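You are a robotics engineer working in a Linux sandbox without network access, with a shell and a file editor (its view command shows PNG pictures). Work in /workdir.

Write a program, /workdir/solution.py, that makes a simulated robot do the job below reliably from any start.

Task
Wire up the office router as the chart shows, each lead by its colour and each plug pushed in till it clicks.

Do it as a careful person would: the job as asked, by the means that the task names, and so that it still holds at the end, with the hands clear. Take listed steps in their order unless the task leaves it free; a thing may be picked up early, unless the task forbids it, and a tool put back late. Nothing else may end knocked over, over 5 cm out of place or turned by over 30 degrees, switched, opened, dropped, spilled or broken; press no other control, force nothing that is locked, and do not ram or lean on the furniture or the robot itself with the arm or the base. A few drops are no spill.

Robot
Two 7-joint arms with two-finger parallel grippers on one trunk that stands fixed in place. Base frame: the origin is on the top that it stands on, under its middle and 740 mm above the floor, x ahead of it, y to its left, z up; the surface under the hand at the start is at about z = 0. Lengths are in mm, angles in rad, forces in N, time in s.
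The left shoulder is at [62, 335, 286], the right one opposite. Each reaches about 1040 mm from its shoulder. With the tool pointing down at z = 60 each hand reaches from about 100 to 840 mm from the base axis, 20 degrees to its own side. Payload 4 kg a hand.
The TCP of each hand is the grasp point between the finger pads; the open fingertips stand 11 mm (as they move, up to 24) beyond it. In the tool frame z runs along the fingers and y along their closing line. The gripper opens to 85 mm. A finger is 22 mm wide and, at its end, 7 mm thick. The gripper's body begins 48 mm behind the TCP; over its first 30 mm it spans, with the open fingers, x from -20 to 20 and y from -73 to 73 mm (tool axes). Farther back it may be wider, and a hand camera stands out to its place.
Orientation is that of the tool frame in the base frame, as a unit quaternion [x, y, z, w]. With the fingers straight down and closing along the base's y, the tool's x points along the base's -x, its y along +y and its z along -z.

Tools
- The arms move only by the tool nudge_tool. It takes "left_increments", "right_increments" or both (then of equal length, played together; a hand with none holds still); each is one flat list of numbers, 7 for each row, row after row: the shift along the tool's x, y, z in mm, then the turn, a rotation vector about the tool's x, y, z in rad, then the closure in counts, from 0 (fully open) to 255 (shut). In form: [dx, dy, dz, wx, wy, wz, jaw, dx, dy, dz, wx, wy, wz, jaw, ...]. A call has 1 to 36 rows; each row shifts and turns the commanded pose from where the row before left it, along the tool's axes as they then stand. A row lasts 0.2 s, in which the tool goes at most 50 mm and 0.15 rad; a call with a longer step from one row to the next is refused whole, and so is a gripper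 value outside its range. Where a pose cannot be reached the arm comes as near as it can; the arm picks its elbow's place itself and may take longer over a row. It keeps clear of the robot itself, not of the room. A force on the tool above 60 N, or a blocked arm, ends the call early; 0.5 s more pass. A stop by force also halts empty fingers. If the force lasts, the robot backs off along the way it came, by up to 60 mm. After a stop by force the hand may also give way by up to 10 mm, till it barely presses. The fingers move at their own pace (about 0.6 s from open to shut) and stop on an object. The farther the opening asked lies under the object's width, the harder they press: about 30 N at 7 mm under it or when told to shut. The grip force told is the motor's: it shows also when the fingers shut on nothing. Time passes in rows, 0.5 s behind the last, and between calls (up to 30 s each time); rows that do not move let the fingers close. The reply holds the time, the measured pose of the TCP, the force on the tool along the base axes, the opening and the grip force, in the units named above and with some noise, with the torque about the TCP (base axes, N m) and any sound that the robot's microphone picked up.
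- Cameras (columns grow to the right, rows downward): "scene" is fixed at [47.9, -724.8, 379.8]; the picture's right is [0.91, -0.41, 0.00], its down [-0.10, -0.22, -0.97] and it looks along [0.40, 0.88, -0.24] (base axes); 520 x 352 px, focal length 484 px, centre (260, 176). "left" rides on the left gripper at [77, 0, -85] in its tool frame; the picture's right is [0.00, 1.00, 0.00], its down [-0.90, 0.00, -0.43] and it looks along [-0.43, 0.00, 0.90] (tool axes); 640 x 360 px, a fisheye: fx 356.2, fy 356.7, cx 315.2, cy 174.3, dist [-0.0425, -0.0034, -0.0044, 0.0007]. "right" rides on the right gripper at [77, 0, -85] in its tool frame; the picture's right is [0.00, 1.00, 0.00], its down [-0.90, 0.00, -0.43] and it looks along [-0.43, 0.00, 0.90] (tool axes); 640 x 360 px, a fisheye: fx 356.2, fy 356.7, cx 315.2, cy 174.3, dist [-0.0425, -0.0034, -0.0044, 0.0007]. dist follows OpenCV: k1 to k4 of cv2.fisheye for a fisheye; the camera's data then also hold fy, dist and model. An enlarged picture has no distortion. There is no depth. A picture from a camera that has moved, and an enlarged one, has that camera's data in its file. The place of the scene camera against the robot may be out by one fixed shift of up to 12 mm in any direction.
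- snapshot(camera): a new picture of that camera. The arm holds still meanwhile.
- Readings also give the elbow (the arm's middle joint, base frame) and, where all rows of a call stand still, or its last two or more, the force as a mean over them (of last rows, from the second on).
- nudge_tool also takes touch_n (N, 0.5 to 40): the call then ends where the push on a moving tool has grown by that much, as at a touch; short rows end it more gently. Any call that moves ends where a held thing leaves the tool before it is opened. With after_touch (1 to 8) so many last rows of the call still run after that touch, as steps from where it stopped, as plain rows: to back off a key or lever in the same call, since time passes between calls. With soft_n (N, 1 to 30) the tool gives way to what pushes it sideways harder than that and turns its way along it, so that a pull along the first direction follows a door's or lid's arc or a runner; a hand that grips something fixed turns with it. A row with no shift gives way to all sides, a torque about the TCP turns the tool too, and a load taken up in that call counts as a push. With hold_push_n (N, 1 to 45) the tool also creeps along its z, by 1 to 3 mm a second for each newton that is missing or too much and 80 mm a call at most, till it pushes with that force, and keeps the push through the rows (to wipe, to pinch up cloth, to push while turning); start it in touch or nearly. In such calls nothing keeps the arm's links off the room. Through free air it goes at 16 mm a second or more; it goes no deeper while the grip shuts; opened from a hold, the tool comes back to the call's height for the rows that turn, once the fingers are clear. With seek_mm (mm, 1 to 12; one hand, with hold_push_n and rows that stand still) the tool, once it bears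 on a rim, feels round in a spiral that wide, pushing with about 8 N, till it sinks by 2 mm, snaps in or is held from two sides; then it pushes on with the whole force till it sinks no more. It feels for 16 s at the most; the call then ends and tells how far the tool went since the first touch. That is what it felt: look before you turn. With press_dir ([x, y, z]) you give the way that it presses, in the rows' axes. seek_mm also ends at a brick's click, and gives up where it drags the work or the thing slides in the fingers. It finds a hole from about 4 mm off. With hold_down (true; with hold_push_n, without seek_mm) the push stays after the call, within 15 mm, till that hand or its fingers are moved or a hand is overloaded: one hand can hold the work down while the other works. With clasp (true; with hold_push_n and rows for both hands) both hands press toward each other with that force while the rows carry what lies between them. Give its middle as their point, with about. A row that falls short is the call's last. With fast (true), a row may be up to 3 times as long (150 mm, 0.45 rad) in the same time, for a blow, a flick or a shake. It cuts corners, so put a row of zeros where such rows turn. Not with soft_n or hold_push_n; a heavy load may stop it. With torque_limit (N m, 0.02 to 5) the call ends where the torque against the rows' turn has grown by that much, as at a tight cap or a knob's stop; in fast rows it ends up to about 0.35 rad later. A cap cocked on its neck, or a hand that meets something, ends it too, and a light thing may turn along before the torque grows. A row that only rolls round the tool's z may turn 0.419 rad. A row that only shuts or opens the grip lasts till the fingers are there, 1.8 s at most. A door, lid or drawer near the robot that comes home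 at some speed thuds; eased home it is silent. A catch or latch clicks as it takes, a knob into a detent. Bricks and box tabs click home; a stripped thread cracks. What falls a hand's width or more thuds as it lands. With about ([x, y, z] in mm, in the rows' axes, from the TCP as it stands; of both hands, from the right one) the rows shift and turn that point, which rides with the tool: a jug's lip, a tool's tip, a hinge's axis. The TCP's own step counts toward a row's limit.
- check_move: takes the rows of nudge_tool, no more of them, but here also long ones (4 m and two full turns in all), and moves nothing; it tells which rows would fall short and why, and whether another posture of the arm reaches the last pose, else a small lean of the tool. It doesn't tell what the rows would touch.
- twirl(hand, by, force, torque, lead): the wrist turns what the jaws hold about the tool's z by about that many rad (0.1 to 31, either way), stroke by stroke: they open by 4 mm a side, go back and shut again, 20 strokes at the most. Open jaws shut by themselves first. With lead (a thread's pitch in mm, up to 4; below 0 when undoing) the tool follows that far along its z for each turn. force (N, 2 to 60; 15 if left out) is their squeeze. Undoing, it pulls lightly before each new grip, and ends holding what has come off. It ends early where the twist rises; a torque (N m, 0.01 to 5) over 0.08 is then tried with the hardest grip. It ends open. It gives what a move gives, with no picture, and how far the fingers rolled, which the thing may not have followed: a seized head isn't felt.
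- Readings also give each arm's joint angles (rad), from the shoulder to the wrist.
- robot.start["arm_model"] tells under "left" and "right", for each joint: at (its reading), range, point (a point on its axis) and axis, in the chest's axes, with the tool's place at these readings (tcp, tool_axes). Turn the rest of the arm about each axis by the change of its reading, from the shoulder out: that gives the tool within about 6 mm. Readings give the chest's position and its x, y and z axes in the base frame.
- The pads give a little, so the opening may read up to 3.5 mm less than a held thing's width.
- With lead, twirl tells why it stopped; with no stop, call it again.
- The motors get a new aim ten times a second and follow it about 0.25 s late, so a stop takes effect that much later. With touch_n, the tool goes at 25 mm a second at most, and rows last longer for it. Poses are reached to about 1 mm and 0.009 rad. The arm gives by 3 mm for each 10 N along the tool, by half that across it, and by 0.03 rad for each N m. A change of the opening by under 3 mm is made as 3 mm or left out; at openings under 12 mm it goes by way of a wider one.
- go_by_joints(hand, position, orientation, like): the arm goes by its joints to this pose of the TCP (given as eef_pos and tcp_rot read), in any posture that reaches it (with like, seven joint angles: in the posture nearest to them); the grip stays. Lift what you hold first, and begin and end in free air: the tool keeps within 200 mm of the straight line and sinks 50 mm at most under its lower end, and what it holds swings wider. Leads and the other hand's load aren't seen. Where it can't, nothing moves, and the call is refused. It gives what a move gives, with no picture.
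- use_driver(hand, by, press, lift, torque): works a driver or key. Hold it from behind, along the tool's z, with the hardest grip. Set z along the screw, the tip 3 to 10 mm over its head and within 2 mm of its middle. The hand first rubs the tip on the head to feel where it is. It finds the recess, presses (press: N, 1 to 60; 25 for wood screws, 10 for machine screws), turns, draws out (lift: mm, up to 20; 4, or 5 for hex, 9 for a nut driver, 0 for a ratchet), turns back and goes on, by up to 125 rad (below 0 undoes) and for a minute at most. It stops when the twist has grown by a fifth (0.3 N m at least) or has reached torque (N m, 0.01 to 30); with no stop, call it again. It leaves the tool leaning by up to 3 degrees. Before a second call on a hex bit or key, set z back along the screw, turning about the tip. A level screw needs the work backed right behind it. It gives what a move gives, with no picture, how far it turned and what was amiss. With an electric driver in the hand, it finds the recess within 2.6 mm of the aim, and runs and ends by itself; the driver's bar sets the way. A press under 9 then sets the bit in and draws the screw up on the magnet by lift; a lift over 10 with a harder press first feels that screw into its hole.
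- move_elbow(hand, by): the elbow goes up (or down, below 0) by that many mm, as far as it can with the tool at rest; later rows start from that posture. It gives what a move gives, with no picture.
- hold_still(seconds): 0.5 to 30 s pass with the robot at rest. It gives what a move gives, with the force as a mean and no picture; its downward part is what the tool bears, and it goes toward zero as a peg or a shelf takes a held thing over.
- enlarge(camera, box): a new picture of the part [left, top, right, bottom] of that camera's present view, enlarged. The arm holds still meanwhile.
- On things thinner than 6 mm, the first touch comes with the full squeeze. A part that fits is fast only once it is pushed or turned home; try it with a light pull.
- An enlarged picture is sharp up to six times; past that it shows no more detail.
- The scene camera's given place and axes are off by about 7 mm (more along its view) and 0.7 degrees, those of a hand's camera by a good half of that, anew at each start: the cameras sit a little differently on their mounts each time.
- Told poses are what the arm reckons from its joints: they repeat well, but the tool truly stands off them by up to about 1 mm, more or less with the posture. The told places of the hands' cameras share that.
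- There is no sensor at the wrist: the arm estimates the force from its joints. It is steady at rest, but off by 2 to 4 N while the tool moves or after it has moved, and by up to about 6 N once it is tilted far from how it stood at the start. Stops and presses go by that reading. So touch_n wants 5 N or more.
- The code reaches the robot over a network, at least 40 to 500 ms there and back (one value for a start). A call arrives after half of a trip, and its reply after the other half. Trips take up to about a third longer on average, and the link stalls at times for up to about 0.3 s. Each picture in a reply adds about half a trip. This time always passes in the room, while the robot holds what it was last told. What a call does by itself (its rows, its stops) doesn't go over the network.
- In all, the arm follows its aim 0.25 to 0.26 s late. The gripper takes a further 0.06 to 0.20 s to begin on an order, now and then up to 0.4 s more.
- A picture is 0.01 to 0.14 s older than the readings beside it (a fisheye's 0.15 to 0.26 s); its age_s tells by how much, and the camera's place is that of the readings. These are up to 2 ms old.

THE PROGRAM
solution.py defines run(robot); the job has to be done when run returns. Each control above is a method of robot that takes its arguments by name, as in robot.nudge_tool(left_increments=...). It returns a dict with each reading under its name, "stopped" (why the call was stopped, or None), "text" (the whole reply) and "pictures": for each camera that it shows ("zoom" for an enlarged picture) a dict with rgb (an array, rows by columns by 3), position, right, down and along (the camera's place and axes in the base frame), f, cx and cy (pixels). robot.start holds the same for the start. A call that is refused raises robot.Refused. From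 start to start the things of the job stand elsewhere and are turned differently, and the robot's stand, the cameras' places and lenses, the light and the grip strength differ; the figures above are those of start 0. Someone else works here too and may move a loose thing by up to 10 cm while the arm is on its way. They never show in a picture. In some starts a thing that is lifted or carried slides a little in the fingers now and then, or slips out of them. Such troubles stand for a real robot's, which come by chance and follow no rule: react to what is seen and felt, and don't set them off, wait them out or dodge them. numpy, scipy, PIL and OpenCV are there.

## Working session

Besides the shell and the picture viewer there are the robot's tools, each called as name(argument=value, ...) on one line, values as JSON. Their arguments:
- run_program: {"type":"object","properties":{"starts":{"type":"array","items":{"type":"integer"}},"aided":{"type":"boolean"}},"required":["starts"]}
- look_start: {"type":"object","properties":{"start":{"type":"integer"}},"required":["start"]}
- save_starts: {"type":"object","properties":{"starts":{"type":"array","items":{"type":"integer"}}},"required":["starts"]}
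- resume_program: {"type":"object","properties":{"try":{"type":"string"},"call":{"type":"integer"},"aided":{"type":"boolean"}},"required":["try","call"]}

Start 0 reads:
time: 0.0
left_eef_pos: [330.0, 181.0, 387.0]
left_tcp_rot: [0.0, 1.0, 0.0, 0.001]
left_wrist_force: [0.0, 0.0, 0.0]
left_ft_torque: [0.0, 0.0, 0.0]
left_finger_gap: 85.2
left_gripper_force: 0.0
left_joint angles: [0.426, -0.012, -0.073, 1.616, 0.0, 1.538, 2.642]
left_elbow: [56.9, 336.9, 706.9]
right_eef_pos: [440.1, -133.4, 305.3]
right_tcp_rot: [0.0, 1.0, 0.0, 0.0]
right_wrist_force: [0.0, 0.0, 0.0]
right_ft_torque: [0.0, 0.0, 0.0]
right_finger_gap: 85.2
right_gripper_force: 0.0
right_joint angles: [0.024, 0.363, -0.644, 1.496, 0.22, 1.354, 2.457]
right_elbow: [206.0, -333.0, 681.0]
chest position: [0.0, 0.2, 285.5]
chest axes: [[1.0, 0.0, 0.0], [0.0, 1.0, 0.0], [0.0, 0.0, 1.0]]
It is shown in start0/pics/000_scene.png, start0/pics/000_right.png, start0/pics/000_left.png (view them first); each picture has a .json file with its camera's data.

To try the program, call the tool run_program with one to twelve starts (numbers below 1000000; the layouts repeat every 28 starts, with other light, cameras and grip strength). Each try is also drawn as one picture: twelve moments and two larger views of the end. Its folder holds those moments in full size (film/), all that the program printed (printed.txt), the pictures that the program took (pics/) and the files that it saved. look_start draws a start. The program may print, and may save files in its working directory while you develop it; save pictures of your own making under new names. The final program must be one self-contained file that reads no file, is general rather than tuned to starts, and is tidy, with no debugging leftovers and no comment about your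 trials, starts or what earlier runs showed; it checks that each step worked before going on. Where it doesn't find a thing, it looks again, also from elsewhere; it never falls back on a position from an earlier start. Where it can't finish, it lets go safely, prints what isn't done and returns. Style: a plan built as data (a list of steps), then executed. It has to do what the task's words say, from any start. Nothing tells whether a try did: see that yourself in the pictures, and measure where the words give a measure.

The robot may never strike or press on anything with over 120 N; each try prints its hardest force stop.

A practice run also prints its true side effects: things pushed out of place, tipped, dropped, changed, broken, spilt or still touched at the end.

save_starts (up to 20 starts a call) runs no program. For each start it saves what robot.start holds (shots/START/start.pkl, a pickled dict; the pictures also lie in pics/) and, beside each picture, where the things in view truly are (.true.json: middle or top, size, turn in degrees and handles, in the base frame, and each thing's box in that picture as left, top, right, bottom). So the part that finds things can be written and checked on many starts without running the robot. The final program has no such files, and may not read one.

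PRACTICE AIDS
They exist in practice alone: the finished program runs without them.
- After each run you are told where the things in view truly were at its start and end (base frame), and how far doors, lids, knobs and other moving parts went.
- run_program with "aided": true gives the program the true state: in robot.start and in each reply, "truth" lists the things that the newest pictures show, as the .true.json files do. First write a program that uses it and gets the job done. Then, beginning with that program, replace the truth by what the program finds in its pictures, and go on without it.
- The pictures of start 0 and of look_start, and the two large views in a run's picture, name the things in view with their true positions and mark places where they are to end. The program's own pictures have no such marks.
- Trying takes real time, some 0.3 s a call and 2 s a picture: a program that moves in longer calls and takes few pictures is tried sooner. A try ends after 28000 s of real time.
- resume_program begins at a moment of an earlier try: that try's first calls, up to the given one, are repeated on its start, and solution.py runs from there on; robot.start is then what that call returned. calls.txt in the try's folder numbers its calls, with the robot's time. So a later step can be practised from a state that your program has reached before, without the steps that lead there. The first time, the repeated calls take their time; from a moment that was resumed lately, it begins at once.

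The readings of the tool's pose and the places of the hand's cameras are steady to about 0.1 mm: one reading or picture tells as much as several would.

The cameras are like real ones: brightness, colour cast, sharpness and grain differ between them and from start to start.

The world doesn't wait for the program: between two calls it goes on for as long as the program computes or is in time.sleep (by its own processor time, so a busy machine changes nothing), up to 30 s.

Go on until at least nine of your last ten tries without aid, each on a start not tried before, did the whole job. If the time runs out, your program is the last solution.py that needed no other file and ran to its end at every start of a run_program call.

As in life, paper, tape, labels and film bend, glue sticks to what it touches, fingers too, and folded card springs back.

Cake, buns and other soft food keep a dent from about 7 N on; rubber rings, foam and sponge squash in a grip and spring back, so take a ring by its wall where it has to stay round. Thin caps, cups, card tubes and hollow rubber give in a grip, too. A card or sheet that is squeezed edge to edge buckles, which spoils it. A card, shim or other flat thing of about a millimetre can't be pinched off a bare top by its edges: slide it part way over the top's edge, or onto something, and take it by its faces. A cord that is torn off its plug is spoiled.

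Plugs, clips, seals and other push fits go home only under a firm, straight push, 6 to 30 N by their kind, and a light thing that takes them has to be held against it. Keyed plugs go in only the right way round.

```bash
cd /workdir; ls -laR . | head -50; cat start0/pics/*.json; nproc; free -g; python3 -V; python3 -c "import cv2, scipy, numpy; print(cv2.__version__, scipy.__version__, numpy.__version__)"
```

```text
.:
total 16
drwxr-xr-x  4 agent agent 4096 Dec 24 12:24 .
drwxr-xr-x 22 root  root  4096 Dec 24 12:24 ..
drwxr-xr-x  2 agent agent 4096 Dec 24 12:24 pics
drwxr-xr-x  3 agent agent 4096 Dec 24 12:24 start0

./pics:
total 8
drwxr-xr-x 2 agent agent 4096 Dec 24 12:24 .
drwxr-xr-x 4 agent agent 4096 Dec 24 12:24 ..

./start0:
total 12
drwxr-xr-x 3 agent agent 4096 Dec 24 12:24 .
drwxr-xr-x 4 agent agent 4096 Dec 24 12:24 ..
drwxr-xr-x 2 agent agent 4096 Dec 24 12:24 pics

./start0/pics:
total 936
drwxr-xr-x 2 agent agent   4096 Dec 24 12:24 .
drwxr-xr-x 3 agent agent   4096 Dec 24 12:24 ..
-rw-r--r-- 1 agent agent    268 Jan  1  1970 000_left.json
-rw-r--r-- 1 agent agent 333346 Jan  1  1970 000_left.png
-rw-r--r-- 1 agent agent    268 Jan  1  1970 000_right.json
-rw-r--r-- 1 agent agent 312368 Jan  1  1970 000_right.png
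-rw-r--r-- 1 agent agent    195 Jan  1  1970 000_scene.json
-rw-r--r-- 1 agent agent 285834 Jan  1  1970 000_scene.png
{"position": [252.8, 180.9, 471.2], "right": [0.0008, 1.0, 0.0], "down": [0.9017, -0.0007, 0.4324], "along": [0.4324, -0.0003, -0.9017], "f": 356.2, "cx": 315.2, "cy": 174.3, "fy": 356.7, "dist": [-0.0425, -0.0034, -0.0044, 0.0007], "model": "fisheye", "age_s": 0.205}{"position": [363.7, -132.6, 389.6], "right": [0.0, 1.0, 0.0004], "down": [0.9018, -0.0003, 0.4321], "along": [0.4321, 0.0003, -0.9018], "f": 356.2, "cx": 315.2, "cy": 174.3, "fy": 356.7, "dist": [-0.0425, -0.0034, -0.0044, 0.0007], "model": "fisheye", "age_s": 0.219}{"position": [47.9, -724.8, 379.8], "right": [0.9102, -0.4141, 0.0], "down": [-0.1009, -0.2218, -0.9699], "along": [0.4016, 0.8828, -0.2437], "f": 483.6, "cx": 260.0, "cy": 176.0, "age_s": 0.114}2
               total        used        free      shared  buff/cache   available
Mem:               3           0           3           0           0           3
Swap:              0           0           0
Python 3.13.15
4.12.0 1.16.1 2.3.5
```

View /workdir/start0/pics/000_scene.png

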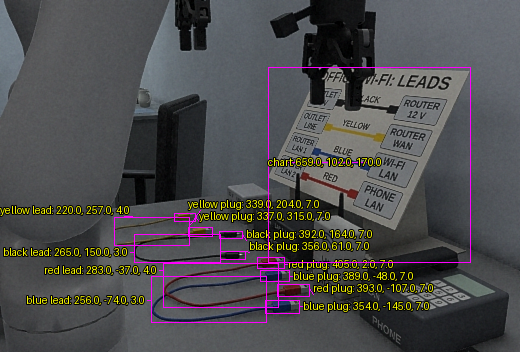

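View /workdir/start0/pics/000_right.png

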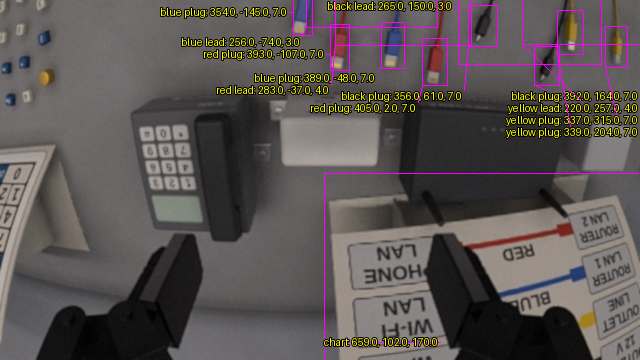

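View /workdir/start0/pics/000_left.png

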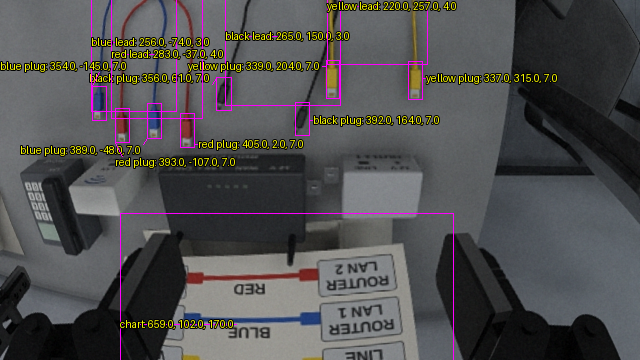

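save_starts(starts=[0,1,2,3,4,5,6,7,8,9,10,11,12,13,14,15,16,17,18,19])

```text
shots/0: start.pkl, pics/000_scene.true.json, pics/000_right.true.json, pics/000_left.true.json
shots/1: start.pkl, pics/000_scene.true.json, pics/000_right.true.json, pics/000_left.true.json
shots/2: start.pkl, pics/000_scene.true.json, pics/000_right.true.json, pics/000_left.true.json
shots/3: start.pkl, pics/000_scene.true.json, pics/000_right.true.json, pics/000_left.true.json
shots/4: start.pkl, pics/000_scene.true.json, pics/000_right.true.json, pics/000_left.true.json
shots/5: start.pkl, pics/000_scene.true.json, pics/000_right.true.json, pics/000_left.true.json
shots/6: start.pkl, pics/000_scene.true.json, pics/000_right.true.json, pics/000_left.true.json
shots/7: start.pkl, pics/000_scene.true.json, pics/000_right.true.json, pics/000_left.true.json
shots/8: start.pkl, pics/000_scene.true.json, pics/000_right.true.json, pics/000_left.true.json
shots/9: start.pkl, pics/000_scene.true.json, pics/000_right.true.json, pics/000_left.true.json
shots/10: start.pkl, pics/000_scene.true.json, pics/000_right.true.json, pics/000_left.true.json
shots/11: start.pkl, pics/000_scene.true.json, pics/000_right.true.json, pics/000_left.true.json
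shots/12: start.pkl, pics/000_scene.true.json, pics/000_right.true.json, pics/000_left.true.json
shots/13: start.pkl, pics/000_scene.true.json, pics/000_right.true.json, pics/000_left.true.json
shots/14: start.pkl, pics/000_scene.true.json, pics/000_right.true.json, pics/000_left.true.json
shots/15: start.pkl, pics/000_scene.true.json, pics/000_right.true.json, pics/000_left.true.json
shots/16: start.pkl, pics/000_scene.true.json, pics/000_right.true.json, pics/000_left.true.json
shots/17: start.pkl, pics/000_scene.true.json, pics/000_right.true.json, pics/000_left.true.json
shots/18: start.pkl, pics/000_scene.true.json, pics/000_right.true.json, pics/000_left.true.json
shots/19: start.pkl, pics/000_scene.true.json, pics/000_right.true.json, pics/000_left.true.json
```

look_start(start=1)

```text
time: 0.0
left_eef_pos: [356.2, 121.8, 367.7]
left_tcp_rot: [0.0, 1.0, 0.0, 0.0]
left_wrist_force: [0.0, 0.0, 0.0]
left_ft_torque: [0.0, 0.0, 0.0]
left_finger_gap: 85.2
left_gripper_force: 0.1
left_joint angles: [0.239, 0.14, -0.435, 1.527, 0.059, 1.489, 2.466]
left_elbow: [116.0, 323.0, 703.1]
right_eef_pos: [426.3, -172.7, 373.3]
right_tcp_rot: [0.001, 1.0, 0.0, 0.0]
right_wrist_force: [0.0, 0.0, 0.0]
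right_ft_torque: [0.0, 0.0, 0.0]
right_finger_gap: 85.2
right_gripper_force: 0.0
right_joint angles: [-0.175, 0.286, -0.794, 1.398, 0.202, 1.541, 2.536]
right_elbow: [170.9, -357.0, 691.1]
chest position: [-0.0, 0.2, 285.8]
chest axes: [[1.0, 0.0, 0.0], [0.0, 1.0, 0.0], [0.0, 0.0, 1.0]]
pictures: runs/002_start1/pics/000_scene.png, runs/002_start1/pics/000_right.png, runs/002_start1/pics/000_left.png
```

save_starts(starts=[20,21,22,23,24,25,26,27])

```text
shots/20: start.pkl, pics/000_scene.true.json, pics/000_right.true.json, pics/000_left.true.json
shots/21: start.pkl, pics/000_scene.true.json, pics/000_right.true.json, pics/000_left.true.json
shots/22: start.pkl, pics/000_scene.true.json, pics/000_right.true.json, pics/000_left.true.json
shots/23: start.pkl, pics/000_scene.true.json, pics/000_right.true.json, pics/000_left.true.json
shots/24: start.pkl, pics/000_scene.true.json, pics/000_right.true.json, pics/000_left.true.json
shots/25: start.pkl, pics/000_scene.true.json, pics/000_right.true.json, pics/000_left.true.json
shots/26: start.pkl, pics/000_scene.true.json, pics/000_right.true.json, pics/000_left.true.json
shots/27: start.pkl, pics/000_scene.true.json, pics/000_right.true.json, pics/000_left.true.json
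```

```bash
cd /workdir; ls -R shots/0 runs; cat shots/0/pics/000_scene.true.json; echo; cat shots/0/pics/000_left.true.json; python3 -c "
import pickle
d=pickle.load(open('shots/0/start.pkl','rb'))
for k,v in d.items():
    if k=='pictures':
        for c,p in v.items(): print(c,{a:(b if a!='rgb' else b.shape) for a,b in p.items()})
    else: print(k,repr(v))
"
```

```text
runs:
002_start1

runs/002_start1:
pics

runs/002_start1/pics:
000_left.json
000_left.png
000_right.json
000_right.png
000_scene.json
000_scene.png

shots/0:
pics
start.pkl

shots/0/pics:
000_left.json
000_left.png
000_left.true.json
000_right.json
000_right.png
000_right.true.json
000_scene.json
000_scene.png
000_scene.true.json
{"time_s": 0.0, "things": [{"name": "black lead", "centre": [265.0, 150.0, 3.0], "corners": [[221.0, 205.0, 2.0], [198.0, 129.0, 2.0], [336.0, 68.0, 7.0], [372.0, 172.0, 7.0]], "top_z": 7.0, "box": [134, 234, 220, 262]}, {"name": "black plug", "centre": [392.0, 164.0, 7.0], "size": [13.0, 13.0, 46.0], "yaw": -110.0, "tilt": 90, "foot_top_z": [0.0, 13.0], "box": [219, 231, 242, 238]}, {"name": "black plug", "centre": [356.0, 61.0, 7.0], "size": [13.0, 13.0, 46.0], "yaw": -110.0, "tilt": 90, "foot_top_z": [0.0, 13.0], "box": [220, 251, 245, 259]}, {"name": "yellow lead", "centre": [220.0, 257.0, 4.0], "corners": [[314.0, 314.0, 7.0], [168.0, 300.0, 2.0], [161.0, 217.0, 4.0], [316.0, 204.0, 7.0]], "top_z": 7.0, "box": [114, 217, 189, 245]}, {"name": "yellow plug", "centre": [337.0, 315.0, 7.0], "size": [14.0, 13.0, 50.0], "yaw": -87.0, "tilt": 90, "foot_top_z": [0.0, 13.0], "box": [174, 213, 195, 221]}, {"name": "yellow plug", "centre": [339.0, 204.0, 7.0], "size": [14.0, 13.0, 50.0], "yaw": -90.0, "tilt": 89, "foot_top_z": [0.0, 14.0], "box": [188, 227, 212, 236]}, {"name": "blue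 lead", "centre": [256.0, -74.0, 3.0], "corners": [[205.0, -33.0, 2.0], [185.0, -95.0, 2.0], [332.0, -140.0, 7.0], [366.0, -45.0, 7.0]], "top_z": 7.0, "box": [151, 276, 266, 322]}, {"name": "blue plug", "centre": [389.0, -48.0, 7.0], "size": [14.0, 13.0, 50.0], "yaw": -97.0, "tilt": 90, "foot_top_z": [0.0, 13.0], "box": [260, 270, 289, 281]}, {"name": "blue plug", "centre": [354.0, -145.0, 7.0], "size": [14.0, 13.0, 50.0], "yaw": -103.0, "tilt": 90, "foot_top_z": [0.0, 13.0], "box": [265, 300, 299, 313]}, {"name": "red lead", "centre": [283.0, -37.0, 4.0], "corners": [[229.0, 7.0, 4.0], [225.0, -69.0, 4.0], [370.0, -104.0, 7.0], [382.0, 5.0, 7.0]], "top_z": 7.0, "box": [163, 263, 278, 307]}, {"name": "red plug", "centre": [405.0, 2.0, 7.0], "size": [14.0, 13.0, 50.0], "yaw": -96.0, "tilt": 90, "foot_top_z": [0.0, 13.0], "box": [257, 257, 284, 268]}, {"name": "red plug", "centre": [393.0, -107.0, 7.0], "size": [14.0, 13.0, 50.0], "yaw": -98.0, "tilt": 90, "foot_top_z": [0.0, 13.0], "box": [277, 284, 309, 296]}, {"name": "chart", "centre": [659.0, 102.0, 170.0], "size": [420.0, 193.0, 340.0], "yaw": -85.0, "tilt": 0, "foot_top_z": [0.0, 340.0], "box": [268, 67, 470, 262]}]}
{"time_s": 0.0, "things": [{"name": "black lead", "centre": [265.0, 150.0, 3.0], "corners": [[221.0, 205.0, 2.0], [198.0, 129.0, 2.0], [336.0, 68.0, 7.0], [372.0, 172.0, 7.0]], "top_z": 7.0, "box": [225, -32, 340, 105]}, {"name": "black plug", "centre": [392.0, 164.0, 7.0], "size": [13.0, 13.0, 46.0], "yaw": -110.0, "tilt": 90, "foot_top_z": [0.0, 13.0], "box": [295, 102, 309, 135]}, {"name": "black plug", "centre": [356.0, 61.0, 7.0], "size": [13.0, 13.0, 46.0], "yaw": -110.0, "tilt": 90, "foot_top_z": [0.0, 13.0], "box": [216, 77, 231, 110]}, {"name": "yellow lead", "centre": [220.0, 257.0, 4.0], "corners":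 [[314.0, 314.0, 7.0], [168.0, 300.0, 2.0], [161.0, 217.0, 4.0], [316.0, 204.0, 7.0]], "top_z": 7.0, "box": [327, -65, 427, 64]}, {"name": "yellow plug", "centre": [337.0, 315.0, 7.0], "size": [14.0, 13.0, 50.0], "yaw": -87.0, "tilt": 90, "foot_top_z": [0.0, 13.0], "box": [408, 61, 422, 99]}, {"name": "yellow plug", "centre": [339.0, 204.0, 7.0], "size": [14.0, 13.0, 50.0], "yaw": -90.0, "tilt": 89, "foot_top_z": [0.0, 14.0], "box": [326, 60, 339, 98]}, {"name": "blue lead", "centre": [256.0, -74.0, 3.0], "corners": [[205.0, -33.0, 2.0], [185.0, -95.0, 2.0], [332.0, -140.0, 7.0], [366.0, -45.0, 7.0]], "top_z": 7.0, "box": [91, -30, 176, 111]}, {"name": "blue plug", "centre": [389.0, -48.0, 7.0], "size": [14.0, 13.0, 50.0], "yaw": -97.0, "tilt": 90, "foot_top_z": [0.0, 13.0], "box": [147, 103, 161, 138]}, {"name": "blue plug", "centre": [354.0, -145.0, 7.0], "size": [14.0, 13.0, 50.0], "yaw": -103.0, "tilt": 90, "foot_top_z": [0.0, 13.0], "box": [92, 86, 106, 120]}, {"name": "red lead", "centre": [283.0, -37.0, 4.0], "corners": [[229.0, 7.0, 4.0], [225.0, -69.0, 4.0], [370.0, -104.0, 7.0], [382.0, 5.0, 7.0]], "top_z": 7.0, "box": [111, -14, 202, 118]}, {"name": "red plug", "centre": [405.0, 2.0, 7.0], "size": [14.0, 13.0, 50.0], "yaw": -96.0, "tilt": 90, "foot_top_z": [0.0, 13.0], "box": [180, 113, 194, 147]}, {"name": "red plug", "centre": [393.0, -107.0, 7.0], "size": [14.0, 13.0, 50.0], "yaw": -98.0, "tilt": 90, "foot_top_z": [0.0, 13.0], "box": [115, 108, 129, 142]}, {"name": "chart", "centre": [659.0, 102.0, 170.0], "size": [420.0, 193.0, 340.0], "yaw": -85.0, "tilt": 0, "foot_top_z": [0.0, 340.0], "box": [120, 213, 453, 439]}]}stopped None
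text 'time: 0.0\nleft_eef_pos: [330.0, 181.0, 387.0]\nleft_tcp_rot: [0.0, 1.0, 0.0, 0.001]\nleft_wrist_force: [0.0, 0.0, 0.0]\nleft_ft_torque: [0.0, 0.0, 0.0]\nleft_finger_gap: 85.2\nleft_gripper_force: 0.0\nleft_joint angles: [0.426, -0.012, -0.073, 1.616, 0.0, 1.538, 2.642]\nleft_elbow: [56.9, 336.9, 706.9]\nright_eef_pos: [440.1, -133.4, 305.3]\nright_tcp_rot: [0.0, 1.0, 0.0, 0.0]\nright_wrist_force: [0.0, 0.0, 0.0]\nright_ft_torque: [0.0, 0.0, 0.0]\nright_finger_gap: 85.2\nright_gripper_force: 0.0\nright_joint angles: [0.024, 0.363, -0.644, 1.496, 0.22, 1.354, 2.457]\nright_elbow: [206.0, -333.0, 681.0]\nchest position: [0.0, 0.2, 285.5]\nchest axes: [[1.0, 0.0, 0.0], [0.0, 1.0, 0.0], [0.0, 0.0, 1.0]]'
time 0.0
left_eef_pos [330.0, 181.0, 387.0]
left_tcp_rot [0.0, 1.0, 0.0, 0.001]
left_wrist_force [0.0, 0.0, 0.0]
left_ft_torque [0.0, 0.0, 0.0]
left_finger_gap 85.2
left_gripper_force 0.0
left_joint angles [0.426, -0.012, -0.073, 1.616, 0.0, 1.538, 2.642]
left_elbow [56.9, 336.9, 706.9]
right_eef_pos [440.1, -133.4, 305.3]
right_tcp_rot [0.0, 1.0, 0.0, 0.0]
right_wrist_force [0.0, 0.0, 0.0]
right_ft_torque [0.0, 0.0, 0.0]
right_finger_gap 85.2
right_gripper_force 0.0
right_joint angles [0.024, 0.363, -0.644, 1.496, 0.22, 1.354, 2.457]
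right_elbow [206.0, -333.0, 681.0]
chest position [0.0, 0.2, 285.5]
chest axes [[1.0, 0.0, 0.0], [0.0, 1.0, 0.0], [0.0, 0.0, 1.0]]
scene {'position': array([  47.9, -724.8,  379.8]), 'right': array([ 0.9102, -0.4141,  0.    ]), 'down': array([-0.1009, -0.2218, -0.9699]), 'along': array([ 0.4016,  0.8828, -0.2437]), 'f': 483.6, 'cx': 260.0, 'cy': 176.0, 'age_s': 0.114, 'rgb': (352, 520, 3)}
right {'position': array([ 363.7, -132.6,  389.6]), 'right': array([0.e+00, 1.e+00, 4.e-04]), 'down': array([ 9.018e-01, -3.000e-04,  4.321e-01]), 'along': array([ 4.321e-01,  3.000e-04, -9.018e-01]), 'f': 356.2, 'cx': 315.2, 'cy': 174.3, 'fy': 356.7, 'dist': array([-0.0425, -0.0034, -0.0044,  0.0007]), 'model': 'fisheye', 'age_s': 0.219, 'rgb': (360, 640, 3)}
left {'position': array([252.8, 180.9, 471.2]), 'right': array([8.e-04, 1.e+00, 0.e+00]), 'down': array([ 9.017e-01, -7.000e-04,  4.324e-01]), 'along': array([ 4.324e-01, -3.000e-04, -9.017e-01]), 'f': 356.2, 'cx': 315.2, 'cy': 174.3, 'fy': 356.7, 'dist': array([-0.0425, -0.0034, -0.0044,  0.0007]), 'model': 'fisheye', 'age_s': 0.205, 'rgb': (360, 640, 3)}
arm_model {'left': {'at': [0.42656, -0.01292, -0.07295, 1.61583, -0.00017, 1.53781, 2.64295], 'range': [[-3.05433, 3.05433], [-2.19911, 2.19911], [-3.05433, 3.05433], [0.03491, 2.53073], [-3.05433, 3.05433], [-2.04204, 2.04204], [-3.05433, 3.05433]], 'point': [[60.0, 330.0, -128.3], [62.2, 334.9, 0.0], [62.4, 341.8, 210.4], [56.9, 337.4, 420.8], [236.7, 232.0, 414.1], [329.5, 181.1, 410.7], [329.7, 181.0, 243.2]], 'axis': [[0.0, 0.0, -1.0], [0.4137, 0.9104, 0.0], [-0.0118, 0.0054, 0.9999], [0.4789, 0.8779, 0.0009], [0.8774, -0.4787, -0.032], [0.4789, 0.8779, 0.0007], [0.0012, 0.0002, -1.0]], 'slides': [False, False, False, False, False, False, False], 'tcp': [329.8, 181.0, 101.2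], 'tool_axes': [[-1.0, 0.0009, -0.0012], [0.0009, 1.0, 0.0002], [0.0012, 0.0002, -1.0]]}, 'right': {'at': [0.02426, 0.36285, -0.6449, 1.49645, 0.21974, 1.35507, 2.45707], 'range': [[-3.05433, 3.05433], [-2.19911, 2.19911], [-3.05433, 3.05433], [0.03491, 2.53073], [-3.05433, 3.05433], [-2.04204, 2.04204], [-3.05433, 3.05433]], 'point': [[60.0, -330.0, -128.3], [60.1, -335.4, 0.0], [134.9, -339.9, 196.7], [205.9, -333.1, 394.8], [359.9, -199.3, 351.7], [439.9, -133.7, 329.1], [439.9, -133.5, 161.6]], 'axis': [[0.0, 0.0, 1.0], [-0.0242, 0.9997, 0.0], [-0.3548, -0.0086, -0.9349], [-0.5812, 0.7853, 0.2133], [-0.7567, -0.6179, 0.2133], [-0.6324, 0.7746, 0.0003], [-0.0004, -0.0007, 1.0]], 'slides': [False, False, False, False, False, False, False], 'tcp': [439.9, -133.4, 19.6], 'tool_axes': [[-1.0, -0.0002, -0.0004], [-0.0002, 1.0, 0.0007], [0.0004, 0.0007, -1.0]]}}
```

```bash
cd /workdir; mkdir -p v; cat > mont.py <<'E'
import pickle, numpy as np, cv2
for cam,cols,n in (('scene',3,12),('left',3,12),('right',3,12)):
    for k in range(0,28,n):
        ims=[]
        for s in range(k,min(28,k+n)):
            d=pickle.load(open(f'shots/{s}/start.pkl','rb'))
            im=d['pictures'][cam]['rgb'][:,:,::-1].copy()
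            cv2.putText(im,str(s),(5,25),0,0.8,(0,255,255),2)
            ims.append(im)
        while len(ims)%cols: ims.append(ims[0]*0)
        cv2.imwrite(f'v/{cam}_{k}.png',np.vstack([np.hstack(ims[i:i+cols]) for i in range(0,len(ims),cols)]))
E
python3 mont.py
```

```text
(no output)
```

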